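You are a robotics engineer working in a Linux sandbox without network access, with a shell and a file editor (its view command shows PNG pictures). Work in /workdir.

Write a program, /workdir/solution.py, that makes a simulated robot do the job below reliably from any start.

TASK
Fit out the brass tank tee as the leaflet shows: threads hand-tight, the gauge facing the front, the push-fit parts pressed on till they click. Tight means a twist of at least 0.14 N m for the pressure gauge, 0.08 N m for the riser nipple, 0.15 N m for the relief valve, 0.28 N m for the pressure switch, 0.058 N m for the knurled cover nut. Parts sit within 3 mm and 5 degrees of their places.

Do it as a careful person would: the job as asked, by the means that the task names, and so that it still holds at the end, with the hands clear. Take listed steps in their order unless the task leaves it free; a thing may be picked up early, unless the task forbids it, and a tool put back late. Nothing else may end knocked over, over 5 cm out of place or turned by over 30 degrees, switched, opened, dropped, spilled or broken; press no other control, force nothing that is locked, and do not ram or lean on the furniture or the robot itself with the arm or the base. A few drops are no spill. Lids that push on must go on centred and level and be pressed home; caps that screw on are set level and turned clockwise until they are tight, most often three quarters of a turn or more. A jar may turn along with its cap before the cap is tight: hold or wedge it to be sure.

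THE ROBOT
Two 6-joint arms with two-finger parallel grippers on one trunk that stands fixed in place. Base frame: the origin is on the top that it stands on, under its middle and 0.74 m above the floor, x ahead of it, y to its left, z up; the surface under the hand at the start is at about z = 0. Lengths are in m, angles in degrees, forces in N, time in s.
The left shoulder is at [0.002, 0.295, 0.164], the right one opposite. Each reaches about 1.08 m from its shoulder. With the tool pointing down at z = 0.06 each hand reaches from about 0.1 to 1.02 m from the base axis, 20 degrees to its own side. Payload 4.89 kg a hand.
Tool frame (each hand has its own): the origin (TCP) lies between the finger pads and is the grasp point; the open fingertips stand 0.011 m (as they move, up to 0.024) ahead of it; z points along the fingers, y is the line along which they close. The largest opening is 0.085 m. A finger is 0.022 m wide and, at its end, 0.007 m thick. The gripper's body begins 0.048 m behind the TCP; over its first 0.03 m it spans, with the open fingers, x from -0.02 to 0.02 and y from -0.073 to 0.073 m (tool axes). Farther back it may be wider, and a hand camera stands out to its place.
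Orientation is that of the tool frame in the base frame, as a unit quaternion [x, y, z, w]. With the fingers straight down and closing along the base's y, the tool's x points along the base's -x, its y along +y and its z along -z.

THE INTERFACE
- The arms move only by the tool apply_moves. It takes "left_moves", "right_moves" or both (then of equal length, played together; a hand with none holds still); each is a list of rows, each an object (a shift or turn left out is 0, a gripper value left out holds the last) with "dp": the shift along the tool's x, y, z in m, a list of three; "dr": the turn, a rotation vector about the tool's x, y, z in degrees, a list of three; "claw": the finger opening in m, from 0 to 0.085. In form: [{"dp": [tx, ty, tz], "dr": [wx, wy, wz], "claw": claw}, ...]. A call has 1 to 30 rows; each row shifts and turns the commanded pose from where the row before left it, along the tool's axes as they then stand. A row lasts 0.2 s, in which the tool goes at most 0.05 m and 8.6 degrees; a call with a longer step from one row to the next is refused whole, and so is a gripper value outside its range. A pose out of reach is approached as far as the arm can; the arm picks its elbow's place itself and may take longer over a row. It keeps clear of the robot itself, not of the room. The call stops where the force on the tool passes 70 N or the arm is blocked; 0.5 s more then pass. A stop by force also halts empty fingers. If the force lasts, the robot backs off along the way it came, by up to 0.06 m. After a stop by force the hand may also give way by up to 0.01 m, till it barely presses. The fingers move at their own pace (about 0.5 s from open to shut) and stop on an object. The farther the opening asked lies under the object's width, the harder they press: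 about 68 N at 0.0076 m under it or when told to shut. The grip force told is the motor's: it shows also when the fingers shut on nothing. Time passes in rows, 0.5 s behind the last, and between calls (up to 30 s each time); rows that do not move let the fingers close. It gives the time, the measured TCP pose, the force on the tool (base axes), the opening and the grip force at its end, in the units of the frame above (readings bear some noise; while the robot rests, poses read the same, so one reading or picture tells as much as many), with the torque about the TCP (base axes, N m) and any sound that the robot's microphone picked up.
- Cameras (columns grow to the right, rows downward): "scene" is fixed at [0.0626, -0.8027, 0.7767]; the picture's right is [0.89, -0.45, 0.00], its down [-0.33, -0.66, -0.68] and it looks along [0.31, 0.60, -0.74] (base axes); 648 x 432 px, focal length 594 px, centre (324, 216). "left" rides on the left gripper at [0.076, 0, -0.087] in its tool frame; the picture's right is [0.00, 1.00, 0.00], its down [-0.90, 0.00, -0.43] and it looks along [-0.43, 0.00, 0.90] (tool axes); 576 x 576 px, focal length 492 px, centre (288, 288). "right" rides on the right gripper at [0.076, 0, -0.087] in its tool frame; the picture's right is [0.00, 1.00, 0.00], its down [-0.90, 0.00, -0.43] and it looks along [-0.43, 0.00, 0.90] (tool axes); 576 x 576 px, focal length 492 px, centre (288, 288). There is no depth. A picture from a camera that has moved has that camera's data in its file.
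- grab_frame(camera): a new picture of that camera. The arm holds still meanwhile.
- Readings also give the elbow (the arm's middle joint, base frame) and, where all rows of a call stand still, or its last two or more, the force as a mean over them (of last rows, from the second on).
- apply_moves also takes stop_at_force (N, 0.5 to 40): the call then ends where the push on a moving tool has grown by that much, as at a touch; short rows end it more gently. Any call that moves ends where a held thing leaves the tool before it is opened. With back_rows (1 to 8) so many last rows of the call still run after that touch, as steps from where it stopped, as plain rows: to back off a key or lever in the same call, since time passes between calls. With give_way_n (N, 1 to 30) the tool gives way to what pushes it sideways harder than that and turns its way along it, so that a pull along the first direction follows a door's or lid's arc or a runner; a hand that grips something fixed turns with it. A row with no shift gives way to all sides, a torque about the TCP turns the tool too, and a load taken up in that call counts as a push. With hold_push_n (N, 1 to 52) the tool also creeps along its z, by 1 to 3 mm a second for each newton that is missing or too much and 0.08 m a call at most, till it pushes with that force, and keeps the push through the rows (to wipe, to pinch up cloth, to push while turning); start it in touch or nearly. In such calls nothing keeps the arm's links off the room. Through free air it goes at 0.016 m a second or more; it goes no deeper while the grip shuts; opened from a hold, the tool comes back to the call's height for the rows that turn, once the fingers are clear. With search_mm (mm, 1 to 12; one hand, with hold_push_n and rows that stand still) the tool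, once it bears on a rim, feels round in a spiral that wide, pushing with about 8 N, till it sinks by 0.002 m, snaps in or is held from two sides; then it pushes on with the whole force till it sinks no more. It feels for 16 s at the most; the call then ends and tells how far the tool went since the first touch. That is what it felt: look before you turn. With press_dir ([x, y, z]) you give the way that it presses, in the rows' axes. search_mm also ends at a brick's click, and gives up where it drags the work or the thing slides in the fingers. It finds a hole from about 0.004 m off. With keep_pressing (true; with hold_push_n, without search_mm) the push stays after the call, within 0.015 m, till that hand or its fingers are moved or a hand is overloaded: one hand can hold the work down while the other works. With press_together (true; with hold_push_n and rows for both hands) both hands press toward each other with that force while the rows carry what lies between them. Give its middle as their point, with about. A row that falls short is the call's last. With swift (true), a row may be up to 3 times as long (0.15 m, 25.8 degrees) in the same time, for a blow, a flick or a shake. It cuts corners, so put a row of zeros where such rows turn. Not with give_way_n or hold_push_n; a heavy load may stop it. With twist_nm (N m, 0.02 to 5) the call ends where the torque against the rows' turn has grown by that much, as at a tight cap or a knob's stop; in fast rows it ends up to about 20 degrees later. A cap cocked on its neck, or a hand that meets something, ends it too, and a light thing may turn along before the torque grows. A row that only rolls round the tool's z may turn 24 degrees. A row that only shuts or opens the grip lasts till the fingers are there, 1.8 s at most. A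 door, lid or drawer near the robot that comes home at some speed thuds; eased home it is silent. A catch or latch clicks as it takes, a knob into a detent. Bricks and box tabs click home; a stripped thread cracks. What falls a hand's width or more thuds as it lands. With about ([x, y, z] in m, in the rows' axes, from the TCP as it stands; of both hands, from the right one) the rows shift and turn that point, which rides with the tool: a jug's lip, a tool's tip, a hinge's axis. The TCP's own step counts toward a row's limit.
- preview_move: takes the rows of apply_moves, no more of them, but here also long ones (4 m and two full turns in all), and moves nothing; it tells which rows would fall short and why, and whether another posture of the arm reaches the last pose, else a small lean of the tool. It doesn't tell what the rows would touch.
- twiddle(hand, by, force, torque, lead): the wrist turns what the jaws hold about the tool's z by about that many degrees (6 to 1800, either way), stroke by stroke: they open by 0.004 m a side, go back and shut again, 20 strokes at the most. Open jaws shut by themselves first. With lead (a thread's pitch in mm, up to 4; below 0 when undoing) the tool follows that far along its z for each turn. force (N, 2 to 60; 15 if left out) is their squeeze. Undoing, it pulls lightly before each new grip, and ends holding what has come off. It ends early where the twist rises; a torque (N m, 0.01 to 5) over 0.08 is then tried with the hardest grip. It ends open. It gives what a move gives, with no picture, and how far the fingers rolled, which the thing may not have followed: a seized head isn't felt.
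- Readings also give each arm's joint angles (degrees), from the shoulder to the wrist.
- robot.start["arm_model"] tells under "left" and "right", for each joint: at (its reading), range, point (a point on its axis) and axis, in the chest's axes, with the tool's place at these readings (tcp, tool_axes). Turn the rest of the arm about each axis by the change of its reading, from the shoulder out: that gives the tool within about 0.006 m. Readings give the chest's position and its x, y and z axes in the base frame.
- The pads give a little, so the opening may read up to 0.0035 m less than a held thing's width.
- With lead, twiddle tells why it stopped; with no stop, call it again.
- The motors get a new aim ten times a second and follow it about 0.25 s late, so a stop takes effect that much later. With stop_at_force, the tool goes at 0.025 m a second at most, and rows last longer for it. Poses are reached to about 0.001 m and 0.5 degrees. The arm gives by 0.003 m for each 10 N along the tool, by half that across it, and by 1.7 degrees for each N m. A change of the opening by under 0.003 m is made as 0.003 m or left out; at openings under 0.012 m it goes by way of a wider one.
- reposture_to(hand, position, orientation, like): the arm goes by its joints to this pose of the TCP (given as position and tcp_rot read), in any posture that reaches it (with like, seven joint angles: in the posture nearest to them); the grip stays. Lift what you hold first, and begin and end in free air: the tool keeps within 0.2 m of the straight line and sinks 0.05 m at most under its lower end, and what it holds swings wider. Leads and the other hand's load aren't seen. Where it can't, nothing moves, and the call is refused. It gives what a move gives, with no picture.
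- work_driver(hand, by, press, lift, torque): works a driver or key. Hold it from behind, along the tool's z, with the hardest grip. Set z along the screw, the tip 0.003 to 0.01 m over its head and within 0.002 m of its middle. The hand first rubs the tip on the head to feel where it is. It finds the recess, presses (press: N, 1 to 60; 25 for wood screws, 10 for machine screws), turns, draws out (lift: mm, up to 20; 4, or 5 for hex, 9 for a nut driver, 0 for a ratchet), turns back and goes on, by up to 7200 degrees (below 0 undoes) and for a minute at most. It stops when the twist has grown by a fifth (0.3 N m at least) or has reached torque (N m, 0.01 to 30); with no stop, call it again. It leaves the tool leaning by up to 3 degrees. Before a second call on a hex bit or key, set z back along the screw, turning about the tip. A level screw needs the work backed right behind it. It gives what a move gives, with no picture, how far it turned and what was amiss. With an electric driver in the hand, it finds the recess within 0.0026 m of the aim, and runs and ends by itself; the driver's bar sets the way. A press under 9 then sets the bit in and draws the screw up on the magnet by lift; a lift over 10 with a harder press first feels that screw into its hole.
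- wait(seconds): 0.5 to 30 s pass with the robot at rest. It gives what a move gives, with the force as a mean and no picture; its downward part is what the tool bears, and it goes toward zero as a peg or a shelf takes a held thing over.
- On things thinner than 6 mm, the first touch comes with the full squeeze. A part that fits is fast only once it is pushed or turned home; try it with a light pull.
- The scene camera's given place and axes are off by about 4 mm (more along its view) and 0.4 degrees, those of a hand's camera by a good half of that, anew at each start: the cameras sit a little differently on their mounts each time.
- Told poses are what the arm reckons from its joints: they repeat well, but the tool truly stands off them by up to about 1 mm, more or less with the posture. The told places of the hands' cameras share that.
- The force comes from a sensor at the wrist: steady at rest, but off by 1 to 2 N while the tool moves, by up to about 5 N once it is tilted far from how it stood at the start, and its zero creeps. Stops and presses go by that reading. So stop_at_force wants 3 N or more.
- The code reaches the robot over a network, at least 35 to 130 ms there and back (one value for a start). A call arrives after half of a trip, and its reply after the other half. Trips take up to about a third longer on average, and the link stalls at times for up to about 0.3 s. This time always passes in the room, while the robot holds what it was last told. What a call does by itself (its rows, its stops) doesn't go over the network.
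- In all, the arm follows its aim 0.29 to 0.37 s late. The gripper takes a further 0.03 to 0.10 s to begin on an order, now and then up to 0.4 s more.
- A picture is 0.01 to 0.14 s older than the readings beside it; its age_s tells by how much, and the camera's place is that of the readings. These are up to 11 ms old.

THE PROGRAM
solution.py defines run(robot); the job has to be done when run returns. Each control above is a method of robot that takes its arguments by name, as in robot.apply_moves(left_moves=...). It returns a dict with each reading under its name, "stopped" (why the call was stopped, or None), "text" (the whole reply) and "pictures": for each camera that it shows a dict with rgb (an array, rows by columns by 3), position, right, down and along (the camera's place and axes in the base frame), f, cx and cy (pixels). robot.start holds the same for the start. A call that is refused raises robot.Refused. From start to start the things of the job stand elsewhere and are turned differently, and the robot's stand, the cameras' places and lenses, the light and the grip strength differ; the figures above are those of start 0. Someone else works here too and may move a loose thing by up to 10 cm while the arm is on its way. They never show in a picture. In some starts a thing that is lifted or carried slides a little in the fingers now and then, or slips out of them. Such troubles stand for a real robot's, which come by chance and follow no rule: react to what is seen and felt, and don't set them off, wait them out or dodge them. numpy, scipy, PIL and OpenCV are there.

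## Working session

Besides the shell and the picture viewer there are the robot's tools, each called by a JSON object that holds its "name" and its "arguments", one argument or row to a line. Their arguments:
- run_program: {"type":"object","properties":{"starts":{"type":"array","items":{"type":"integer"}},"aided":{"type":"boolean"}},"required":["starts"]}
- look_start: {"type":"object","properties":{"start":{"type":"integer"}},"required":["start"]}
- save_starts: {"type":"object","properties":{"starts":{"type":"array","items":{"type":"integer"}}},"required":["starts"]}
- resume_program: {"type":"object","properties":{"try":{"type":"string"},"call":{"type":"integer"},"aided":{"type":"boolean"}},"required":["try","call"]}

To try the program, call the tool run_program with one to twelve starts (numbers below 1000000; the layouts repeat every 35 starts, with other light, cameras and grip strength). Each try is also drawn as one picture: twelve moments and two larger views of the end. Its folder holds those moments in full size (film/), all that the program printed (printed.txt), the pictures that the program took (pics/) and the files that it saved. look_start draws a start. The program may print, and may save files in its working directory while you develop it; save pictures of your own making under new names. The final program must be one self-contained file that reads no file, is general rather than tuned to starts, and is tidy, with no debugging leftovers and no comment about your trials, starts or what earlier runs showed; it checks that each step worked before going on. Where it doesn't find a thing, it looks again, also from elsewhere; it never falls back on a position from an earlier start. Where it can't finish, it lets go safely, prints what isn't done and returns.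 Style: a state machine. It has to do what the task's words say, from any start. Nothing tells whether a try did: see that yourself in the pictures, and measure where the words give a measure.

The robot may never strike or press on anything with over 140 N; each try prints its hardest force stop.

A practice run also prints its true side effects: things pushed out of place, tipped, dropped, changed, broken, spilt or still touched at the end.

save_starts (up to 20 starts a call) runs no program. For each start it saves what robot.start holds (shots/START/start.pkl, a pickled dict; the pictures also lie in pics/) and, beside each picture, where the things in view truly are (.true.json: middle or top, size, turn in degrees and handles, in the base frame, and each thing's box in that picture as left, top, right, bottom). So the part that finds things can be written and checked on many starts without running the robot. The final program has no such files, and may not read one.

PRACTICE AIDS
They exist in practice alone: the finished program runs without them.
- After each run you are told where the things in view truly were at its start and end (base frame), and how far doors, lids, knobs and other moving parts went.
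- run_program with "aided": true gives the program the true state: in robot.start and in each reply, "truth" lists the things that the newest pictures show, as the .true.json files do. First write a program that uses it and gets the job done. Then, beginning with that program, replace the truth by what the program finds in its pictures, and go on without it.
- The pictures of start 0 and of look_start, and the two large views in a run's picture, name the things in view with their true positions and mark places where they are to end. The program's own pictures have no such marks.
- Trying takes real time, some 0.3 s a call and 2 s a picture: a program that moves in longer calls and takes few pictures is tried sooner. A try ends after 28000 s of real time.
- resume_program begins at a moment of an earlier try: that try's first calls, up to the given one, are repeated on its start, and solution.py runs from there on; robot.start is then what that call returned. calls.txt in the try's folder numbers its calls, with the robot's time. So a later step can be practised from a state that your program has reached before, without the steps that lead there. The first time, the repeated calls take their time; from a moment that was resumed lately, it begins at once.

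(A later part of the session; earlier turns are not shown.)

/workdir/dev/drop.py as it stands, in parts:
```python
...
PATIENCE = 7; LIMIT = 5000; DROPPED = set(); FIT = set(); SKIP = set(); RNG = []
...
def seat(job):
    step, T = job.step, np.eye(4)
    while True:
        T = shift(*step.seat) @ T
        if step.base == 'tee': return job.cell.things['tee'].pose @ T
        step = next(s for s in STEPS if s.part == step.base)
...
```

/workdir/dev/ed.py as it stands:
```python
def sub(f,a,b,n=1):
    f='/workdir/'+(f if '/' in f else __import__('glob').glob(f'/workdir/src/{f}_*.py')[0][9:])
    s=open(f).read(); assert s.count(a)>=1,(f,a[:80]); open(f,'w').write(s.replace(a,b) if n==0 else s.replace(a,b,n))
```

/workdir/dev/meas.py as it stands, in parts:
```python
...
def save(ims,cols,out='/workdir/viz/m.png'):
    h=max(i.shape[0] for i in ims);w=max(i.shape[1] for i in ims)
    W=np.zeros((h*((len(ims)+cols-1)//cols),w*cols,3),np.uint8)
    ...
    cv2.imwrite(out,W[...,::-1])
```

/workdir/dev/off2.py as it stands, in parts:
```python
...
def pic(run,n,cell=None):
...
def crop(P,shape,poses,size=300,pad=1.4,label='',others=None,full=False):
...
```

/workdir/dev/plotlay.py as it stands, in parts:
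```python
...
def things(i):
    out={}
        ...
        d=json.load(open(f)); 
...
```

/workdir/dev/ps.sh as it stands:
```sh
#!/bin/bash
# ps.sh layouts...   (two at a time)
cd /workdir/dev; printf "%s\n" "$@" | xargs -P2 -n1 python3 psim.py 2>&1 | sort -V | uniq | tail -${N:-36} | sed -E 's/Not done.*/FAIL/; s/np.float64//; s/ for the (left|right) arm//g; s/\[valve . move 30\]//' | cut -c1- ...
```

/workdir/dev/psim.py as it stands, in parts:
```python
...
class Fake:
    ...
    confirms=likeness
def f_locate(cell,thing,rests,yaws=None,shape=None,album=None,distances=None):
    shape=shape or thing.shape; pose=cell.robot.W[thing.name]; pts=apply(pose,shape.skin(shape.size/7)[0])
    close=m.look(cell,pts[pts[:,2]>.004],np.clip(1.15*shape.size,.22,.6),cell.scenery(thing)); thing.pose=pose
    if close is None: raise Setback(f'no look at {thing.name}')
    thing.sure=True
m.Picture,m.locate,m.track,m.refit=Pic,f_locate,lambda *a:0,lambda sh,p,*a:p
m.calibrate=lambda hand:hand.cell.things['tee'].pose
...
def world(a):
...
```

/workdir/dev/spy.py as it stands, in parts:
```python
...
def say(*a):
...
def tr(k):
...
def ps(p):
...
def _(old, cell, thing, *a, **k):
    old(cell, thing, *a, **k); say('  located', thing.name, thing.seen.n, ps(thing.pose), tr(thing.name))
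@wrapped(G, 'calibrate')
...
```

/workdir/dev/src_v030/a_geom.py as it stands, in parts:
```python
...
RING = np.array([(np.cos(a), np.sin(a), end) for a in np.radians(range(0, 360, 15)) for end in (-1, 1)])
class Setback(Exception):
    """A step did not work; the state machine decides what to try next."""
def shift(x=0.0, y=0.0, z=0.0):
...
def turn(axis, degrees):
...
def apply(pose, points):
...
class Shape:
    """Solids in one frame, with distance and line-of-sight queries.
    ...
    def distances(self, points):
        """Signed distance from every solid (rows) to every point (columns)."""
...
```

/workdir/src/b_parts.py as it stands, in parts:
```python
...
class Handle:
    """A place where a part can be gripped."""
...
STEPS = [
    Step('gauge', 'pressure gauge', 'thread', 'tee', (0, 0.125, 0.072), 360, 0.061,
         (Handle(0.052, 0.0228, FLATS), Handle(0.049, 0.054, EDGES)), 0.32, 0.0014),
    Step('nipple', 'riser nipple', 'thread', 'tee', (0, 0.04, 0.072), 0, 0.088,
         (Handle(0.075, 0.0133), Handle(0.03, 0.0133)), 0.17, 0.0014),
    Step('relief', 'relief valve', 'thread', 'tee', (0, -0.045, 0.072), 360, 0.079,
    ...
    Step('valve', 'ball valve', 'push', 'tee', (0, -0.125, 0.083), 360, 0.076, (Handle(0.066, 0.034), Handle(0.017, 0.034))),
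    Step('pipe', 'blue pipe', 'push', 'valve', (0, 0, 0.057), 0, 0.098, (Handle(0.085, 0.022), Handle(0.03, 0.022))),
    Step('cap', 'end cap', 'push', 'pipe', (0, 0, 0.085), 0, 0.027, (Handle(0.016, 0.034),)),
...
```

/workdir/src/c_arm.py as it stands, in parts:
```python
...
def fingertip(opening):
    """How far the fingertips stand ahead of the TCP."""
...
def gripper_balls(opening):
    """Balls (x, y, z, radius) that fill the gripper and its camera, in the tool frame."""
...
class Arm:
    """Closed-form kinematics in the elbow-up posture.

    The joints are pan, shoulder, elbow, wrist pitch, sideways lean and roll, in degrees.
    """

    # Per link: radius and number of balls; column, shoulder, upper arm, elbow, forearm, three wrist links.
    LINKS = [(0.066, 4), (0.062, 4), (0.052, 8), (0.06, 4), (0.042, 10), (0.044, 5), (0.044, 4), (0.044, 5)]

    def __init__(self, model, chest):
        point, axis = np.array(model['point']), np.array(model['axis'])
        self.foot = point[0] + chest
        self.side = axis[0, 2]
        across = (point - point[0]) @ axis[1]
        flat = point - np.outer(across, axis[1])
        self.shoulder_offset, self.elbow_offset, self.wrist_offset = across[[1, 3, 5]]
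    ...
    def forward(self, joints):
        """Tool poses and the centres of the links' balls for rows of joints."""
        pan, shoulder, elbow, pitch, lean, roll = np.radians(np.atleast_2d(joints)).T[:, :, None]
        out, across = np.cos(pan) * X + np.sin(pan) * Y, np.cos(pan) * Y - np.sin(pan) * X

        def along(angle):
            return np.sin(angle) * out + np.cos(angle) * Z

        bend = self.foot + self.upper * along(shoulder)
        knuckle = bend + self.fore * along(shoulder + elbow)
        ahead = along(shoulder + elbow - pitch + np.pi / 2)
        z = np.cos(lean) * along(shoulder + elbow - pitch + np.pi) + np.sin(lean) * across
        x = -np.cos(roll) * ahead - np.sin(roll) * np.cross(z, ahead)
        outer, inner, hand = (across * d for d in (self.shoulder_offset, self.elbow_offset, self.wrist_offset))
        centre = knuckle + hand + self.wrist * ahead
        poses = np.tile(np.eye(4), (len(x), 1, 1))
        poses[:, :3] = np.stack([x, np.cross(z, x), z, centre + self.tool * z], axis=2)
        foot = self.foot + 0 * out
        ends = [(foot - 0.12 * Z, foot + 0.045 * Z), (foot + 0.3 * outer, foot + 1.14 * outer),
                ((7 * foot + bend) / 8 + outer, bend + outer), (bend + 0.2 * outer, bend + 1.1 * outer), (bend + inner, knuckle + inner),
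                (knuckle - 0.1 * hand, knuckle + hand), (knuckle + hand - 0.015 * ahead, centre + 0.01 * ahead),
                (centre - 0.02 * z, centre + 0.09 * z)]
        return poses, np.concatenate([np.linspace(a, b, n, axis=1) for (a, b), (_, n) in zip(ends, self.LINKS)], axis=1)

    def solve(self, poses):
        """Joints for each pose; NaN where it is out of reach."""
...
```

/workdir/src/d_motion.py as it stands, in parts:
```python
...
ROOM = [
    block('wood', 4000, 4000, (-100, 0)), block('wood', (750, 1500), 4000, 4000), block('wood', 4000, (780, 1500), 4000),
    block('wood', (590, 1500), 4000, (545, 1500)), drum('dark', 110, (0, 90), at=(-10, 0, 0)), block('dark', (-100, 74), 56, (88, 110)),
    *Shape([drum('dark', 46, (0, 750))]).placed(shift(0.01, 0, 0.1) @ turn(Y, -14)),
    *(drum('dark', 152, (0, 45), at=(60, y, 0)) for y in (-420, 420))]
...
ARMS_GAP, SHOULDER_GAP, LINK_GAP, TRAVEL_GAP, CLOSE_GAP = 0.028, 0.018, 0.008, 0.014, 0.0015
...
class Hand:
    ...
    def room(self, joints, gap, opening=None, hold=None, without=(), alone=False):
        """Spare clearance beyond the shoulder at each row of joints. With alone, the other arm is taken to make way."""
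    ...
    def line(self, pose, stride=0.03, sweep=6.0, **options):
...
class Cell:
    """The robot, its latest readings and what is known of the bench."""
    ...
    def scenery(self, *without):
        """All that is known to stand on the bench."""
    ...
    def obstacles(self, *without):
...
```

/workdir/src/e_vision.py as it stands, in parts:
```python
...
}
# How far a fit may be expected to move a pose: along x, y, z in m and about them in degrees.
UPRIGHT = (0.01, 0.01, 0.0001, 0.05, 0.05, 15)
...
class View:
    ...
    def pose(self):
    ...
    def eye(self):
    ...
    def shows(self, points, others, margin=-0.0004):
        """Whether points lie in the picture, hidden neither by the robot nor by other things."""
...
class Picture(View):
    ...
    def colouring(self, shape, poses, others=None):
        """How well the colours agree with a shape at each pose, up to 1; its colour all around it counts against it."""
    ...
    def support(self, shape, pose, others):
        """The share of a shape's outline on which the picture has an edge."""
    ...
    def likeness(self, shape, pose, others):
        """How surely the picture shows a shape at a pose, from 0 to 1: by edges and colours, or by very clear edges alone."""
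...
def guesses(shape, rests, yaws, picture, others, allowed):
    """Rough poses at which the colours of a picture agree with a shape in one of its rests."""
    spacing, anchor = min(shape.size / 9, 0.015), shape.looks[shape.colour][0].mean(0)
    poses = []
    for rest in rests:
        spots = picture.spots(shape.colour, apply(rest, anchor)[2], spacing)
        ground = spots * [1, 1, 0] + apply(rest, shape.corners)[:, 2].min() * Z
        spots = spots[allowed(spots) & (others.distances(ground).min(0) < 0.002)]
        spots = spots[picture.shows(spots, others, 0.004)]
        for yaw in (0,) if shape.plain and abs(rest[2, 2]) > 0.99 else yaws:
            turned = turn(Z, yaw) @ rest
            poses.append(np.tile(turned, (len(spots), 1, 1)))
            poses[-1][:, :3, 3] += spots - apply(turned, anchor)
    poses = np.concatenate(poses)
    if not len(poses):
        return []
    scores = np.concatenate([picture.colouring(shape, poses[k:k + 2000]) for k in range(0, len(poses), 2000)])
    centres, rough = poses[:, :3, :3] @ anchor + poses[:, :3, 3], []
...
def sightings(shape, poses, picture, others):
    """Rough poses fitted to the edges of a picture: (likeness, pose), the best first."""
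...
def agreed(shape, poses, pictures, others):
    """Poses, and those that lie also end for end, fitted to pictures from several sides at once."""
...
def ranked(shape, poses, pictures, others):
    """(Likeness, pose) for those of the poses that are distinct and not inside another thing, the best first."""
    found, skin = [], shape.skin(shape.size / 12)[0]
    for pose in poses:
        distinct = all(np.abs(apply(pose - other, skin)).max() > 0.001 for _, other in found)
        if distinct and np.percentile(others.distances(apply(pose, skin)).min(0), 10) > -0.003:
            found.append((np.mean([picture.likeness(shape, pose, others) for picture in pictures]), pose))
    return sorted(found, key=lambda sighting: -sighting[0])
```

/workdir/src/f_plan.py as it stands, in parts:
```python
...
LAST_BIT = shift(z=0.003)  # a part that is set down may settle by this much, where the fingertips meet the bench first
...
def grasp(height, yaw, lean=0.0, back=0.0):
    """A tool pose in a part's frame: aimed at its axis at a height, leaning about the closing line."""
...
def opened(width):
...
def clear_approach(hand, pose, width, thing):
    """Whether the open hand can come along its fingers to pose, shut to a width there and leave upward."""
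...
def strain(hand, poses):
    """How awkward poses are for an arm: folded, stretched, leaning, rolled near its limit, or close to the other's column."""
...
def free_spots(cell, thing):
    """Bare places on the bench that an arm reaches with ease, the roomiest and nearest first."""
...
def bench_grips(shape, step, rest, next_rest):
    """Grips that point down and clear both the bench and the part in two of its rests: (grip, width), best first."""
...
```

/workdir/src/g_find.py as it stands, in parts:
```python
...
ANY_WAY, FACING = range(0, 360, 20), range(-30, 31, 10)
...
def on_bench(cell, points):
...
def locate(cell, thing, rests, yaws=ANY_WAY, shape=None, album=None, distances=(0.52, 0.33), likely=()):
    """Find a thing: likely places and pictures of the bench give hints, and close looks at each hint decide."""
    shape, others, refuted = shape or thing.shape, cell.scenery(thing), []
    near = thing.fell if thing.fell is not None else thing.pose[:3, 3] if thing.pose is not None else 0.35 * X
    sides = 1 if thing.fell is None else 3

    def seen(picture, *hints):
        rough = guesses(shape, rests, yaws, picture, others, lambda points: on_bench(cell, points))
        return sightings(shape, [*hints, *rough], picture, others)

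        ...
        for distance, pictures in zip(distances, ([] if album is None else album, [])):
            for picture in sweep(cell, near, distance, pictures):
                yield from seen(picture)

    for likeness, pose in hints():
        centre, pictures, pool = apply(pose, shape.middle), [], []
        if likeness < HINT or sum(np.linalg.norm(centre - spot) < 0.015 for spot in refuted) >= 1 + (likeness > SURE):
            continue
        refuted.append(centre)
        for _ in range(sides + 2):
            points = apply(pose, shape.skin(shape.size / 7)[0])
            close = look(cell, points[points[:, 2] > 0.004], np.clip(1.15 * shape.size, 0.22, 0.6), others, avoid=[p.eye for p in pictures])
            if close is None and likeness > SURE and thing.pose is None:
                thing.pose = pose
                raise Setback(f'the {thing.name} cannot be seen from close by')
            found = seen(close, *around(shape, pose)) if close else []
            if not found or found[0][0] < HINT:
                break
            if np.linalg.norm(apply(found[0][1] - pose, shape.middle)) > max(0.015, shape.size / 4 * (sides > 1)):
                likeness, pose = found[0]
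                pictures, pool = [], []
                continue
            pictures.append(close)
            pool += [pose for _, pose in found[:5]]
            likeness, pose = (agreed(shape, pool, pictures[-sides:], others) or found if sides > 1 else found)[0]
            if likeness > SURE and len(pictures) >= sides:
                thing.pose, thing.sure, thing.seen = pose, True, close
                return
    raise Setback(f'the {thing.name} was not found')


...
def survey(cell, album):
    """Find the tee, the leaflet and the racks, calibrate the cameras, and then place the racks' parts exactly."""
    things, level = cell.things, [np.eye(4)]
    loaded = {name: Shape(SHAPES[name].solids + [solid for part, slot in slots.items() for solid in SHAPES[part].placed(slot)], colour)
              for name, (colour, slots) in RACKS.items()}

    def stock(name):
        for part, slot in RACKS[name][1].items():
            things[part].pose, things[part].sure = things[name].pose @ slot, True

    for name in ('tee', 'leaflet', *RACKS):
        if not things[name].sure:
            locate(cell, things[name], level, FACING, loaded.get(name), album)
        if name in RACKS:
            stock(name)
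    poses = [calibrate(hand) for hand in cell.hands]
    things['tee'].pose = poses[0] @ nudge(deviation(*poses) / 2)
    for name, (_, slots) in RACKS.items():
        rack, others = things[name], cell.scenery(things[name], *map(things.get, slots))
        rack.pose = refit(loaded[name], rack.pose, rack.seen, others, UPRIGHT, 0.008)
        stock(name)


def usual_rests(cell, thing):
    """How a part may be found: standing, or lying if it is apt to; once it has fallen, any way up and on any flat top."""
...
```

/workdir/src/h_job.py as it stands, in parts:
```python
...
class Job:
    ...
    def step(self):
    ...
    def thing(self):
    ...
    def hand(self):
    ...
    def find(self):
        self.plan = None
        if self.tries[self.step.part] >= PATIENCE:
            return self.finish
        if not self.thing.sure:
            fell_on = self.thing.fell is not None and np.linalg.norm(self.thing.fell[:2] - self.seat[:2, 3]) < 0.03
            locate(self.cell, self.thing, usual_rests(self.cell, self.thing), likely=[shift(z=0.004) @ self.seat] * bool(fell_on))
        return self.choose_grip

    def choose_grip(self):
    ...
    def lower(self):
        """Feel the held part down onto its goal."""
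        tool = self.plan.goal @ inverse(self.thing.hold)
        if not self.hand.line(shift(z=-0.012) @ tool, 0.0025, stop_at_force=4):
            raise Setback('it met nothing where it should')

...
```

```bash
cd /workdir/dev; cat > t5.py <<'E'
from off2 import *
cell,P=pic('038_start45',57); thing=cell.things['nipple']; step=STEPS[1]
others, skin = cell.obstacles(thing), apply(thing.pose, thing.shape.skin(thing.shape.size / 8)[0])
middle, (bottom, top), found = skin.mean(0) * [1, 1, 0], np.percentile(skin[:, 2], (0, 100)), []
print(middle,bottom,top)
tools = np.array([grasp(0.65 * bottom + 0.35 * top, yaw, lean, fingertip(0)) for yaw in range(0, 360, 15) for lean in range(-45, 46, 15)])
swept = np.concatenate([gripper_balls(0) - [0, 0, back, 0] for back in (0, 0.02, 0.04)])
centres = np.array([apply(tool, swept[:, :3]) for tool in tools])
for way, length in product(RING[::2] * [1, 1, 0], (0.05,)):
    space = [others.distances(skin + 0.002 * Z + share * length * way)[1:].min() for share in np.linspace(0, 1, 6)]
    ahead = np.where(centres[..., 2] - swept[:, 3] < top, centres @ way + swept[:, 3], 0).max(1)
    stroke, starts = shift(*length * way), tools.copy()
    starts[:, :3, 3] += middle - np.outer(((middle - skin) @ way).max() + ahead + 0.003, way)
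    print(way.round(2),np.round(space,3),[ (np.nanmax(h.room(h.arm.solve(starts), CLOSE_GAP, 0, None, [thing], alone=True)).round(4)) for h in cell.hands])
E
python3 t5.py | head -14
```

```text
[0.3971 0.2829 0.    ] 0.00011184260023589052 0.012380777989135023
[ 1.  0. -0.] [ 0.    -0.002 -0.001 -0.003 -0.006 -0.008] [np.float64(0.0027), np.float64(0.0027)]
[ 0.97  0.26 -0.  ] [ 0.    -0.001 -0.005 -0.009 -0.007 -0.01 ] [np.float64(0.0027), np.float64(0.0027)]
[ 0.87  0.5  -0.  ] [ 0.    -0.002 -0.009 -0.007 -0.008 -0.008] [np.float64(0.0027), np.float64(0.0027)]
[ 0.71  0.71 -0.  ] [ 0.    -0.003 -0.011 -0.01  -0.007 -0.009] [np.float64(0.0027), np.float64(0.0027)]
[ 0.5   0.87 -0.  ] [ 0.    -0.004 -0.008 -0.007 -0.01  -0.011] [np.float64(0.0027), np.float64(0.0027)]
[ 0.26  0.97 -0.  ] [ 0.    -0.005 -0.008 -0.007 -0.009 -0.011] [np.float64(0.0027), np.float64(0.0027)]
[ 0.  1. -0.] [ 0.    -0.004 -0.009 -0.008 -0.01  -0.011] [np.float64(0.0027), np.float64(0.0027)]
[-0.26  0.97 -0.  ] [ 0.    -0.003 -0.009 -0.011 -0.006 -0.008] [np.float64(0.0027), np.float64(0.0027)]
[-0.5   0.87 -0.  ] [ 0.    -0.001 -0.008 -0.007 -0.009 -0.006] [np.float64(0.0027), np.float64(0.0027)]
[-0.71  0.71 -0.  ] [ 0.    -0.002 -0.004 -0.008 -0.009 -0.009] [np.float64(0.0027), np.float64(0.0027)]
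[-0.87  0.5  -0.  ] [ 0.    -0.002 -0.002 -0.002 -0.004 -0.006] [np.float64(0.0027), np.float64(0.0027)]
[-0.97  0.26 -0.  ] [0.    0.001 0.001 0.001 0.001 0.002] [np.float64(0.0027), np.float64(0.0027)]
[-1.  0. -0.] [0.    0.003 0.006 0.009 0.012 0.015] [np.float64(0.0027), np.float64(0.0027)]
```

```bash
cd /workdir/dev; cp -r ../src src_v038; cat > e1.py <<'E'
from ed import sub
sub('e', "np.percentile(others.distances(apply(pose, skin)).min(0), 10) > -0.003:", "np.percentile(others.distances(apply(pose, skin)).min(0), 10) > -0.0055:")
sub('e', """    poses = []
    for rest in rests:
        spots = picture.spots""", """    alike = Shape(ROOM[1:2] + [s for s in others.solids if s.colour == shape.colour or {s.colour, shape.colour} <= COOL])
    poses = []
    for rest in rests:
        spots = picture.spots""")
sub('e', """        spots = spots[picture.shows(spots, others, 0.004)]
""", """        behind = picture.eye + (spots - picture.eye) * picture.eye[2] / (picture.eye[2] - spots[:, 2:])
        spots = spots[picture.shows(spots, others, 0.004) & picture.shows(behind, alike, 0.004, framed=False)]
""")
sub('e', "# How far a fit may be", "COOL = {'grey', 'dark', 'drab'}\n# How far a fit may be")
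E
python3 e1.py; cat > t6.py <<'E'
from off2 import *
run='038_start50'
for n in list(range(35,60))+[62,63,64,70,76,77,78,79,80]:
    cell,P=pic(run,n); th=cell.things['gauge']; th.fell=np.zeros(3); O=cell.scenery(th); t=time.time()
    r=sightings(th.shape,guesses(th.shape,usual_rests(cell,th),ANY_WAY,P,O,lambda p:on_bench(cell,p)),P,O)
    print(n,[f'{l:.2f} {(p[:3,3]*1000).round().astype(int)} {p[2,:3].round(1)}' for l,p in r[:2] if l>.2],f'{time.time()-t:.1f}')
E
sed -i 's/picture.shows(behind, alike, 0.004, framed=False)/picture.shows(behind, alike, 0.004)/' ../src/e_vision.py; python3 t6.py
```

```text
35 [] 3.0
36 ['0.28 [280  64 109] [-0.   0.6 -0.8]', '0.21 [308 -99  59] [-0.6 -0.7  0.4]'] 2.4
37 [] 2.5
38 [] 3.7
39 [] 1.6
40 [] 0.8
41 [] 1.6
42 ['0.39 [551  41   6] [-0.1 -0.9  0.4]', '0.26 [571  62  66] [-0.1 -0.6 -0.8]'] 3.6
43 ['0.48 [381 -90   6] [ 0.  -0.9  0.4]', '0.27 [ 390 -112   98] [-0.   0.9 -0.4]'] 3.5
44 ['0.22 [351   5  82] [-0.5  0.4 -0.8]'] 2.5
45 [] 4.1
46 [] 2.1
47 [] 2.5
48 ['0.40 [586 -94  66] [-0.5 -0.3 -0.8]', '0.35 [ 561 -148    5] [-0.5 -0.7  0.5]'] 2.4
49 ['0.38 [ 579 -182   51] [-0.5 -0.7 -0.5]'] 3.9
50 ['0.23 [ 575 -121   54] [-0.5  0.7 -0.6]'] 3.3
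51 [] 5.9
52 ['0.43 [  11 -236   16] [ 1. -0.  0.]', '0.29 [   4 -228    7] [-0.6 -0.7  0.4]'] 3.6
53 ['0.36 [   6 -229   13] [ 1.  -0.1  0.1]', '0.26 [  -4 -218    8] [0.2 0.9 0.4]'] 3.8
54 ['0.44 [   4 -232    9] [1.  0.1 0.2]', '0.28 [ 166 -161    7] [0.1 0.9 0.4]'] 3.3
55 ['0.37 [ -22 -160    9] [-0.7  0.6  0.3]', '0.30 [  39 -217   65] [-0.5 -0.3 -0.8]'] 2.3
56 ['0.47 [   5 -231   18] [ 1.   0.  -0.1]', '0.29 [   4 -228    8] [ 0.2 -0.9  0.4]'] 2.5
57 ['0.25 [ 348 -314   37] [-0. -0.  1.]', '0.22 [ 211 -771    5] [-0.1  0.9  0.4]'] 4.3
58 ['0.31 [ 323 -768    6] [-0.6  0.7  0.4]', '0.26 [ 311 -769    6] [-0.   0.9  0.4]'] 2.5
59 ['0.26 [ 332 -744    6] [-0.6 -0.7  0.4]', '0.24 [ 325 -767    6] [-0.6  0.7  0.4]'] 2.7
62 ['0.30 [ 696 -522    6] [-0.  -0.9  0.4]', '0.26 [ 629 -487   64] [-0.1  0.6 -0.8]'] 3.8
63 ['0.21 [ 350 -376   52] [ 1.  -0.1  0. ]'] 4.1
64 [] 2.6
70 ['0.23 [   9 -228   18] [ 1.  -0.  -0.1]', '0.23 [  10 -224    6] [-0.  -0.9  0.4]'] 3.6
76 [] 2.5
77 ['0.32 [ 340 -176   63] [-0.5  0.8  0.3]', '0.22 [ 489 -210   45] [-0.2 -0.9 -0.4]'] 3.7
78 [] 4.2
79 ['0.39 [  14 -207   53] [-0.5 -0.7 -0.5]', '0.37 [  24 -202   10] [-0.6 -0.7  0.3]'] 4.0
80 [] 2.8
```

```bash
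cd /workdir/dev; cat > t6.py <<'E'
from off2 import *
run='038_start50'; ims=[]
for n in (42,43,48,49,55,58,62,79,53,54):
    cell,P=pic(run,n); th=cell.things['gauge']; th.fell=np.zeros(3); O=cell.scenery(th); t=time.time()
    r=sightings(th.shape,guesses(th.shape,usual_rests(cell,th),ANY_WAY,P,O,lambda p:on_bench(cell,p)),P,O)
    l,p=r[0]; ims.append(crop(P,th.shape,[p],300,2.2,f'{n} L{l:.2f} s{P.support(th.shape,p,O):.2f} c{P.colouring(th.shape,p[None],O)[0]:.2f}',O))
save(ims,5)
E
python3 t6.py
```

```text
(no output)
```

View /workdir/viz/m.png

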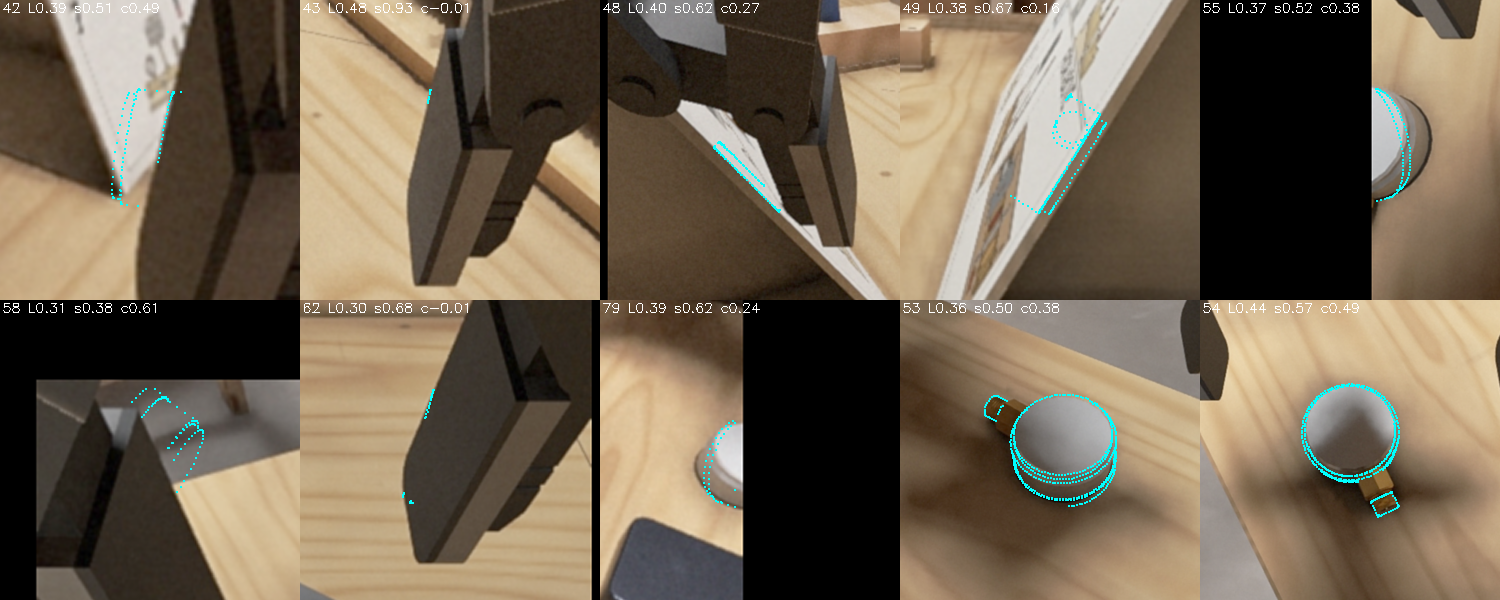

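```bash
cd /workdir/dev; grep -h -E 'agreed \[[0-9]+, [0-9]+, [0-9]+\]' ../runs/038_start45/log.txt | cut -c1-90 | head -30; echo; grep -h -E 'agreed \[[0-9]+, [0-9]+, [0-9]+\]' ../runs/038_start50/log.txt | cut -c1-90; cat > e1.py <<'E'
from ed import sub
sub('e', """            found.append((np.mean([picture.likeness(shape, pose, others) for picture in pictures]), pose))""",
"""            shares = np.array([picture.shows(apply(pose, skin), others).mean() for picture in pictures])
            found.append((np.mean([picture.likeness(shape, pose, others) for picture in pictures] * np.minimum(shares / 0.5, 1)), pose))""")
E
python3 e1.py; cat > t6.py <<'E'
from off2 import *
run='038_start50'
for ns in ((53,54,56),(72,73,74),(73,74,75),(68,67,56)):
    cell,P=pic(run,ns[0]); th=cell.things['gauge']; th.fell=np.zeros(3); O=cell.scenery(th); Ps=[pic(run,n,cell)[1] for n in ns]; pool=[]
    for P in Ps: pool+=[p for _,p in sightings(th.shape,guesses(th.shape,usual_rests(cell,th),ANY_WAY,P,O,lambda p:on_bench(cell,p)),P,O)[:5]]
    r=agreed(th.shape,pool,Ps,O); print(ns,[f'{l:.2f} {(p[:3,3]*1000).round(1)} {p[2,:3].round(2)}' for l,p in r[:3]])
E
python3 t6.py
```

```text
    agreed [34, 35, 36] ['0.58 [ 83.5 -56.3   8.5] y-65.5 up[ 0.   -0.94  0.34]', '0.57 [ 
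    agreed [54, 55, 56] ['0.75 [451.8 266.3   6.2] y163.2 up[-0.38  0.92  0.  ]', '0.74 [3
    agreed [57, 58, 59] ['0.75 [354.6 295.9   6.1] y-17.3 up[-0.38  0.92 -0.  ]', '0.73 [4
    agreed [60, 61, 62] ['0.80 [451.9 266.4   5.8] y163.6 up[-0.38  0.92  0.  ]', '0.80 [3
    agreed [63, 64, 65] ['0.77 [354.6 295.8   6.1] y-17.1 up[-0.38  0.92 -0.  ]', '0.77 [4
    agreed [66, 67, 68] ['0.77 [355.  295.7   6.3] y-16.8 up[-0.38  0.92  0.  ]', '0.77 [4
    agreed [69, 70, 71] ['0.70 [354.7 295.9   6.2] y-17.6 up[-0.38  0.92 -0.01]', '0.69 [4
    agreed [77, 78, 79] ['0.50 [ 366.4 -104.9   13.5] y-179.4 up[ 0.01 -1.   -0.  ]', '0.4
    agreed [123, 124, 125] ['0.36 [ 174.5 -138.4   36.5] y-0.8 up[ 0.91 -0.   -0.42]', '0.
    agreed [124, 125, 126] ['0.43 [ 175.  -138.5   36. ] y-0.7 up[ 0.92 -0.   -0.4 ]', '0.
    agreed [134, 135, 136] ['0.81 [ 311.5 -542.1   -0.5] y79.2 up[0. 0. 1.]', '0.81 [ 311.
    agreed [142, 143, 144] ['0.65 [134.6  57.7   7.5] y130.7 up[-0.61 -0.79 -0.01]', '0.55
    agreed [153, 154, 155] ['0.60 [ 429.2 -301.4   16.7] y-90.6 up[-0.26 -0.97 -0.01]', '0
    agreed [165, 166, 167] ['0.65 [ 639.9 -437.8   17. ] y-25.2 up[-0.27 -0.96 -0.  ]', '0
    agreed [180, 181, 182] ['0.79 [ 380.3 -152.1   11. ] y2.4 up[-0.38 -0.92 -0.  ]', '0.7
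    agreed [197, 198, 199] ['0.59 [426.1  56.8  15.3] y-115.0 up[-0.13 -0.99  0.01]', '0.3

    agreed [72, 73, 74] ['0.15 [   4.9 -231.1    4.4] y63.9 up[-0.59 -0.68  0.44]', '0.12 
    agreed [73, 74, 75] ['0.18 [   4.2 -229.    10.6] y77.5 up[-0.69 -0.7   0.19]', '0.18 
    agreed [92, 93, 94] ['0.10 [  11.5 -220.4    8.6] y-9.3 up[ 0.23 -0.91  0.36]', '0.09 
    agreed [93, 94, 95] ['0.13 [   2.2 -222.3    6.9] y168.0 up[0.   0.91 0.42]', '0.12 [ 
    agreed [109, 110, 111] ['0.16 [   7.9 -225.7    4.6] y-171.4 up[-0.05  0.9   0.43]', '
    agreed [163, 164, 165] ['0.18 [ 62.6 394.2  63.9] y103.2 up[ 1.    0.07 -0.05]', '0.18
    agreed [308, 309, 310] ['0.24 [ 28.5 414.7  42.6] y-177.0 up[-0.23 -0.88  0.42]', '0.2
    agreed [316, 317, 318] ['0.27 [ 566.3 -283.6    4.1] y-62.2 up[-0.48  0.76  0.44]', '0
    agreed [328, 329, 330] ['0.11 [   7.4 -226.7    5.9] y-160.6 up[0.01 0.91 0.41]', '0.1
    agreed [329, 330, 331] ['0.14 [   5.7 -228.5    8.7] y-156.2 up[0.05 0.93 0.37]', '0.1
    agreed [332, 333, 334] ['0.15 [  10.2 -227.9    8.8] y-23.1 up[ 0.31 -0.88  0.37]', '0
    agreed [333, 334, 335] ['0.16 [   4.5 -229.5    8.9] y-4.5 up[ 0.04 -0.94  0.34]', '0.
    agreed [334, 335, 336] ['0.13 [   3.9 -229.1    8.8] y-13.4 up[ 0.08 -0.94  0.33]', '0
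(53, 54, 56) ['0.59 [   4.2 -230.4   10.7] [1.   0.   0.01]', '0.35 [  56.2 -170.1   11.8] [ 1.   -0.   -0.01]', '0.29 [   3.7 -230.3    7.2] [-1.   -0.02 -0.01]']
(72, 73, 74) ['0.61 [   4.  -230.4   10.6] [1.   0.   0.01]', '0.20 [   5.5 -229.6    0.4] [-0.99 -0.05  0.16]', '0.16 [   5.1 -229.7    3.7] [-0.56 -0.69  0.45]']
(73, 74, 75) ['0.65 [   4.  -230.2   10.8] [ 1.   -0.01  0.01]', '0.33 [   4.4 -230.3    6.9] [-1.    0.01 -0.  ]', '0.19 [  11.1 -223.5    2.1] [ 0.07 -0.84  0.54]']
(68, 67, 56) ['0.58 [   4.  -230.2   11.1] [ 1.    0.   -0.01]', '0.39 [   4.4 -230.3    6.9] [-1.    0.01 -0.02]', '0.26 [   3.8 -228.1    2.7] [-0.03  0.91  0.41]']
```

```bash
cd /workdir/dev; cat > e1.py <<'E'
from ed import sub
sub('b', "(Handle(0.075, 0.0133), Handle(0.03, 0.0133))", "tuple(Handle(height, 0.0133) for height in (0.075, 0.03, 0.092, 0.01))")
sub('b', "(Handle(0.085, 0.022), Handle(0.03, 0.022))", "tuple(Handle(height, 0.022) for height in (0.085, 0.03, 0.1, 0.01))")
sub('c', "(0.06, 4), (0.042, 10)", "(0.06, 4), (0.042, 12)")
sub('c', "(bend + 0.2 * outer, bend + 1.1 * outer), (bend + inner, knuckle + inner),\n                (knuckle", "(bend + 0.2 * outer, bend + 1.1 * outer),\n                (bend + inner, knuckle + 0.23 * (knuckle - bend) + inner), (knuckle")
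sub('h', """        if not self.hand.line(shift(z=-0.012) @ tool, 0.0025, stop_at_force=4):
            raise Setback('it met nothing where it should')""", """        stopped = self.hand.line(shift(z=-0.012) @ tool, 0.0025, stop_at_force=4) or 'it met nothing'
        if 'force' not in stopped:
            raise Setback(f'it did not come down on its place: {stopped}')""")
sub('g', '''    """Find a thing: likely places and pictures of the bench give hints, and close looks at each hint decide."""''', '''    """Find a thing: likely places and pictures of the bench give hints, and close looks at each hint decide. Returns whether it was found."""''')
sub('g', """        refuted.append(centre)
""", """        if len(refuted) >= 20:
            break
        refuted.append(centre)
""")
sub('g', """pose, True, close
                return
    raise Setback(f'the {thing.name} was not found')""", """pose, True, close
                return True
    return False""")
sub('g', """        if not things[name].sure:
            locate(cell, things[name], level, FACING, loaded.get(name), album)
""", """        if not things[name].sure and not locate(cell, things[name], level, FACING, loaded.get(name), album):
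            raise Setback(f'the {name} was not found')
""")
sub('h', """        self.plan = None
        if self.tries[self.step.part] >= PATIENCE:
            return self.finish
        if not self.thing.sure:
            fell_on = self.thing.fell is not None and np.linalg.norm(self.thing.fell[:2] - self.seat[:2, 3]) < 0.03
            locate(self.cell, self.thing, usual_rests(self.cell, self.thing), likely=[shift(z=0.004) @ self.seat] * bool(fell_on))
        return self.choose_grip
""", """        self.plan, thing = None, self.thing
        if self.tries[self.step.part] >= PATIENCE:
            return self.finish
        fell_on = thing.fell is not None and np.linalg.norm(thing.fell[:2] - self.seat[:2, 3]) < 0.03
        if thing.sure or locate(self.cell, thing, usual_rests(self.cell, thing), likely=[shift(z=0.004) @ self.seat] * bool(fell_on)):
            return self.choose_grip
        self.tries[self.step.part] += 2
        thing.fell = self.cell.things['tee'].pose[:3, 3] + self.cell.dice.normal(size=3) * [0.1, 0.3, 0]
        raise Setback('it was not found')
""")
sub('dev/spy.py', "    old(cell, thing, *a, **k); say('  located', thing.name, thing.seen.n, ps(thing.pose), tr(thing.name))", "    r = old(cell, thing, *a, **k); say('  located' if r else '  NOT FOUND', thing.name, r and thing.seen.n, ps(thing.pose), tr(thing.name)); return r")
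sub('dev/psim.py', "album=None,distances=None):", "album=None,distances=None,likely=()):")
sub('dev/psim.py', "    thing.sure=True\n", "    thing.sure=True; thing.seen=close; return True\n")
E
python3 e1.py; cat t2.py; sed -n 88,120p psim.py; grep -h 'stop_at_force' ../runs/03[58]*/log.txt | grep -o 'w0\.[0-9]* .*' | cut -d' ' -f2-9 | sed 's/[0-9.]\+/N/g' | sort | uniq -c | sort -rn | head -5
```

```text
from off2 import *
cell,P=pic('024_start72',68)
for s in STEPS:
    t=cell.things[s.part]; keep=t.pose; out=[]
    for r in t.shape.rests:
        t.pose=shift(.45,.33)@turn(Z,40)@r; n=0; t0=time.time()
        while n<4 and t.pose[2,2]<.97:
            pl=next(moving_plans(cell,s),None); n+=1
            if not pl: n=9; break
            t.pose=pl.goal
        out.append(f"{r[2,:3].round(1).tolist()}:{n}".replace(' ','').replace('.0','').replace('0.','.')+(f'({time.time()-t0:.0f}s)' if time.time()-t0>3 else ''))
    print(s.part,*out); t.pose=keep
m.PATIENCE=5
def play(i,W):
    LOGS.clear(); r=Fake(i,W); t=time.time(); r.job=job=J(r); globals()['JOB']=job
    try: job.run()
    except AssertionError as e: LOGS.append(f'{job.now} {job.step.part} {e}')
    out=[l for k,l in enumerate(LOGS) if l not in LOGS[:k] and not l.startswith('All')]
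    return f"t{r.r['t']:.0f} cpu{time.time()-t:.0f}"+(f' slow{job.slow}' if job.slow[0]>6 else '')+(f' gap{r.worst}' if r.worst[0]<-.0005 and r.worst[1]!='look_around' else '')+' '+' '.join(out)
def world(a):
    rng=np.random.default_rng(int(a.lstrip('r'))); i=int(a.lstrip('r'))%35; W=layout(i)
    for k in('cover','nut','cap','valve'):
        if k not in W or a[0]=='r': scatter(W,k,rng,SHAPES[k].rests[1] if k=='valve' else None,gap=.04)
    return i,W
if __name__=='__main__':
    for a in ARGS: print(a,play(*world(a)),flush=True)
     58 the force on the tool changed by as
      2 the arm was blocked (forearm on somethin ['stops
```

```bash
cd /workdir/dev; sed -i 's/t.pose=shift(.45,.33)@turn(Z,40)@r; n=0/t.pose=shift(.45,.33,-.0052 if s.part=="gauge" and r[2,0]>.9 else -.0008)@turn(Z,40)@r; n=0/' t2.py; (python3 t2.py > /tmp/t2.out 2>&1 &) ; sleep 1; time python3 psim.py 0 4 5 | cut -c1-250; cat /tmp/t2.out
```

```text
0 t459 cpu14 [valve l move 0] [valve r move 30]
4 t567 cpu41 slow(10, 'pick') [cover r shove [-0.01  0.05]] [cover r shove [-0.05  0.09]] [valve l move 20] [valve r move 30] valve/pick: no free way for the right arm [valve l move 0] [valve l move 30]
5 t494 cpu18 slow(7, 'carry') [switch r 10] [nut r 30] [valve l move 0] [valve l move 30]
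gauge [0,0,1]:0 [1,0,0]:2 [-1,-0,0]:2 [-0,-.9,.4]:1 [-0,.9,.4]:1 [-.5,.7,.4]:1 [-.5,-.7,.4]:2 [-0,-.9,-.4]:2 [-0,.9,-.4]:2 [-0,.6,-.8]:2 [-0,-.6,-.8]:2 [-0,-.1,-1]:2 [-.5,.7,-.5]:2 [-.5,-.7,-.5]:2 [-.5,.3,-.8]:2 [-.5,-.3,-.8]:2
nipple [0,0,1]:0 [-.4,.9,0]:1 [-0,-0,-1]:2
relief [0,0,1]:0 [.1,1,-0]:1 [.1,-1,-0]:2 [-.4,.9,-0]:1 [-.4,-.9,-0]:2 [-.8,-.6,-0]:2 [-.8,.6,-0]:2 [-1,.1,-0]:1 [1,0,0]:2 [.9,-.4,-.3]:2 [.9,.4,-.3]:2 [-0,0,-1]:2
switch [0,0,1]:0 [.9,0,-.3]:2 [-.9,0,-.3]:2 [.7,0,.7]:1 [-.7,0,.7]:1 [0,.5,.9]:1 [0,-.5,.9]:1 [0,-.8,-.6]:9 [0,.8,-.6]:9 [-0,0,-1]:9
cover [0,0,1]:0 [-1,-0,0]:2 [1,0,0]:2 [0,0,-1]:2 [0,1,0]:1 [0,-1,0]:1
nut [0,0,1]:0 [-.6,-.8,0]:1 [0,0,-1]:2 [-.3,-.7,-.6]:2
valve [0,0,1]:0 [-.2,-1,0]:2 [-.2,1,0]:2 [-.6,.8,0]:2 [-.6,-.8,0]:2 [-.9,.4,0]:2 [-.9,-.4,0]:2 [.9,0,-.5]:2 [.9,0,.5]:1 [1,0,0]:1 [.6,-.5,-.6]:2 [.6,.5,-.6]:2 [.6,-.5,.6]:1 [.6,.5,.6]:1 [0,0,-1]:2
pipe [0,0,1]:0 [-.4,-.9,0]:1 [-0,0,-1]:2
cap [0,0,1]:0 [-0,0,-1]:2 [-.1,-1,0]:1 [-.8,-.3,-.6]:4
real	1m14.044s
user	1m10.670s
sys	0m2.980s
```

```bash
cd /workdir/dev; cat > t5.py <<'E'
import sys; sys.argv=sys.argv[:1]
from psim import *
i,W=world('0'); r=Fake(i,W); cell=Cell(r)
for k,p in W.items(): cell.things[k].pose=p
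step=STEPS[6]; th=cell.things['valve']; print(th.pose)
G=bench_grips(th.shape,step,th.pose,np.eye(4)); print(len(G))
spots=free_spots(cell,th)[:30]
places=np.array([shift(*spot)@turn(Z,s) for spot in spots for s in range(0,360,30)])
for g,w in G[:6]:
    for h in cell.hands:
        q=h.arm.solve(LAST_BIT@places@g); rm=h.room(q,CLOSE_GAP,opened(w),None,[th],alone=True); c=strain(h,places@g)
        ok=[clear_approach(h,LAST_BIT@places[k]@g,w,th) for k in np.flatnonzero(rm>0)]
        print(h.name,g[:3,2].round(2),g[:3,3],clear_approach(h,th.pose@g,w,th),np.isfinite(c).sum(),(rm>0).sum(),sum(ok),np.sort(np.argsort(np.argsort(c))[np.flatnonzero(rm>0)[ok]])[:5] if ok else '', q[rm>0][:2].round())
E
python3 t5.py; grep -h 'set_down valve' -A1 ../runs/035*/log.txt | cut -c1-150 | head
```

```text
[[ 0.0858  0.015  -0.9962  0.4611]
 [-0.9812 -0.172  -0.0872  0.2995]
 [-0.1727  0.985   0.      0.0173]
 [ 0.      0.      0.      1.    ]]
7
left [ 0.15 -0.85 -0.5 ] [-0.0018  0.0102  0.072 ] False 307 122 92 [1 2 3 5 6] [[ 35.   9. 138. 110. -51. -46.]
 [-15.  34.  94.  73.  30.  19.]]
right [ 0.15 -0.85 -0.5 ] [-0.0018  0.0102  0.072 ] False 210 45 34 [0 1 2 3 4] [[  67.   54.   83.  180.  -47. -142.]
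 [  40.   48.   95.  184.   49.  139.]]
left [ 0.15 -0.85 -0.5 ] [-0.0018  0.0102  0.072 ] False 263 96 65 [43 46 47 49 54] [[  35.    9.  138.  110.  -51.  134.]
 [ -15.   34.   94.   73.   30. -161.]]
right [ 0.15 -0.85 -0.5 ] [-0.0018  0.0102  0.072 ] False 219 33 12 [ 81  83  93 111 119] [[ 40.  48.  95. 184.  49. -41.]
 [ 38.  49.  79. 124.  60. -95.]]
left [ 0.13 -0.75 -0.64] [-0.0016  0.0091  0.0737] False 313 182 144 [0 1 2 3 7] [[ 32.   4. 139. 120. -45. -58.]
 [ 34.   2. 158. 167. -50. -99.]]
right [ 0.13 -0.75 -0.64] [-0.0016  0.0091  0.0737] False 220 75 64 [0 1 2 3 4] [[ 39.  46.  88. 164.  42. 131.]
 [ 37.  51.  69. 117.  50.  86.]]
left [ 0.13 -0.75 -0.64] [-0.0016  0.0091  0.0737] False 280 160 121 [1 3 4 5 6] [[ 32.   4. 139. 120. -45. 122.]
 [ 34.   2. 158. 167. -50.  81.]]
right [ 0.13 -0.75 -0.64] [-0.0016  0.0091  0.0737] False 225 67 47 [ 0  4  6 17 20] [[ 39.  46.  88. 164.  42. -49.]
 [ 37.  51.  69. 117.  50. -94.]]
left [ 0.11 -0.63 -0.77] [-0.0013  0.0076  0.0752] False 289 178 153 [1 2 3 4 6] [[ 27.   1. 139. 127. -38. 112.]
 [ 27.  -2. 153. 161. -39.  74.]]
right [ 0.11 -0.63 -0.77] [-0.0013  0.0076  0.0752] False 243 117 92 [0 2 5 7 9] [[ 62.  70.  21.  75. -37. 118.]
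 [ 47.  43.  91. 171.  15. -18.]]
left [ 0.11 -0.63 -0.77] [-0.0017  0.0095  0.0775] False 317 199 172 [0 1 2 3 4] [[  27.    1.  139.  126.  -38.  -68.]
 [  28.   -3.  153.  160.  -39. -106.]]
right [ 0.11 -0.63 -0.77] [-0.0017  0.0095  0.0775] False 233 116 93 [0 1 2 3 4] [[ 62.  71.  20.  74. -37. -62.]
 [ 47.  43.  91. 171.  15. 162.]]
set_down valve right t=1211 real=1247 lag0.0 h49.8 w0.0340
    . r {'stop_at_force': 4} p[0.1747, 0.0037, 0.0729] r3.5 F[1.1, 0.3, -1.1] M-0.14 w0.034 the force on the tool changed by as much 
--
set_down valve left t=1322 real=1346 lag0.3 h49.4 w0.0336
    . l {'stop_at_force': 4} p[0.3734, 0.355, 0.0718] r0.5 F[-0.1, 2.1, 0.3] M0.26 w0.0336 the force on the tool changed by as much 
--
set_down valve left t=1132 real=1143 lag-0.4 h50.3 w0.0340
    . l {'stop_at_force': 4} p[0.5374, 0.2379, 0.0258] r-29.1 F[-0.3, 0.4, -2.0] M0.0 w0.034 the force on the tool changed by as much 
--
set_down valve left t=1165 real=1176 lag0.2 h49.8 w0.0335
```

```bash
cd /workdir/dev; time N=60 W=200 ./ps.sh $(seq 0 34) 2>&1 | sed 's/\[valve . move 0\]/V0/; s/\[valve . move [0-9]*\]/V/g'
```

```text
0 t459 cpu13 V0 
1 t451 cpu10 V0  [cap l 10]
2 t500 cpu31 slow(15, 'carry') [cover r 20] V0 
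3 t462 cpu31 slow(17, 'carry') switch/carry: no free way 
4 t567 cpu38 slow(8, 'pick') [cover r shove [-0.01  0.05]] [cover r shove [-0.05  0.09]] V  valve/pick: no free way V0 V
5 t494 cpu19 slow(7, 'carry') [switch r 10] [nut r 30] V0 
6 t470 cpu13 [cover r 20] [nut r 10] V  [valve r 10]
7 t448 cpu13 V0 
8 t452 cpu28 slow(16, 'carry') [nut r 20] 
9 t481 cpu13  [cap l 20]
10 t471 cpu15 V0  [cap r 10]
11 t441 cpu12 
12 t455 cpu12 V 
13 t473 cpu17 [nut r 10] V 
14 t457 cpu16 [switch r 10] [cover r 20] V0  [cap r 10]
15 t423 cpu11 V0 
16 t448 cpu11 V0  [valve r 10]
17 t477 cpu14 [cover r move 20] V0 
18 t446 cpu20 [switch r 10] [nut r 10] V  [valve r 10]
19 t432 cpu13  [valve r 10]
20 t465 cpu32 slow(17, 'carry') switch/carry: no free way V [cap r 10]
21 t457 cpu11 
22 t469 cpu11 [nut r 20] V0 
23 t445 cpu12 [nut r 10]  [cap r 10]
24 t457 cpu11 [cover r 10] [nut r 20] V0  [cap r 20]
25 t460 cpu18 slow(8, 'carry') [nut r 30] V0 
26 t464 cpu30 slow(16, 'carry') switch/carry: no free way [cover r 10]  [cap r 10]
27 t442 cpu10 [nut r 10]  [cap r 10]
28 t468 cpu28 slow(15, 'carry') V0 
29 t342 cpu17 [valve l shove [-0.01  0.05]] valve/choose_grip: no grip reaches it FAIL
30 t485 cpu29 slow(15, 'carry') switch/carry: no free way [cover r 10] [nut r 10] V0  [cap r 10]
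31 t447 cpu26 slow(16, 'carry') switch/carry: no free way  [cap r 10]
32 t427 cpu10  [cap r 10]
33 t458 cpu13 nut/pick: no free way V0 
34 t431 cpu9 
real	5m20.579s
user	10m0.671s
sys	0m23.393s
```

```bash
cd /workdir; grep -n 'blocked' runs/0[23][0-7]*/log.txt | cut -c1-220 | head; grep -n -B7 'blocked' runs/035*/log.txt | cut -c1-200 | head -12; grep -l 'blocked' runs/*/calls.txt | head
```

```text
runs/024_start108/log.txt:59:    . r {} p[0.2217, -0.6283, 0.2685] r100.0 F[0.5, -2.0, -0.9] M-0.03 w0.0488 the arm was blocked (upper arm on someth ['stops so far: 1']
runs/024_start108/log.txt:60:    . r {} p[0.2231, -0.6323, 0.2643] r100.9 F[0.3, -0.2, 0.8] M-0.02 w0.0488 the arm was blocked (upper arm on someth ['stops so far: 2']
runs/035_start40/log.txt:306:    . r {} p[0.5094, 0.0866, 0.3693] r156.4 F[0.1, 1.1, 0.7] M0.01 w0.0397 the arm was blocked (forearm on somethin ['stops so far: 1']
runs/035_start40/log.txt-299-    see pipe 213 ['0.58 [ 333 -575]'] 0.1s
runs/035_start40/log.txt-300-    see pipe 219 ['0.62 [ 358 -547]', '0.57 [ 357 -584]'] 0.1s
runs/035_start40/log.txt-301-    see pipe 225 ['0.52 [ 331 -577]'] 0.1s
runs/035_start40/log.txt-302-SETBACK find the pipe was not found true [0.361, -0.49, 0.061] y0 t0 z0.006
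runs/035_start40/log.txt-303-recover pipe None t=2518 real=2240 
runs/035_start40/log.txt-304-find pipe None t=2518 real=2240 
runs/035_start40/log.txt-305-    see pipe 260 ['0.21 [  62 -177]'] 0.1s
runs/035_start40/log.txt:306:    . r {} p[0.5094, 0.0866, 0.3693] r156.4 F[0.1, 1.1, 0.7] M0.01 w0.0397 the arm was blocked (forearm on somethin ['stops so far: 1']
```

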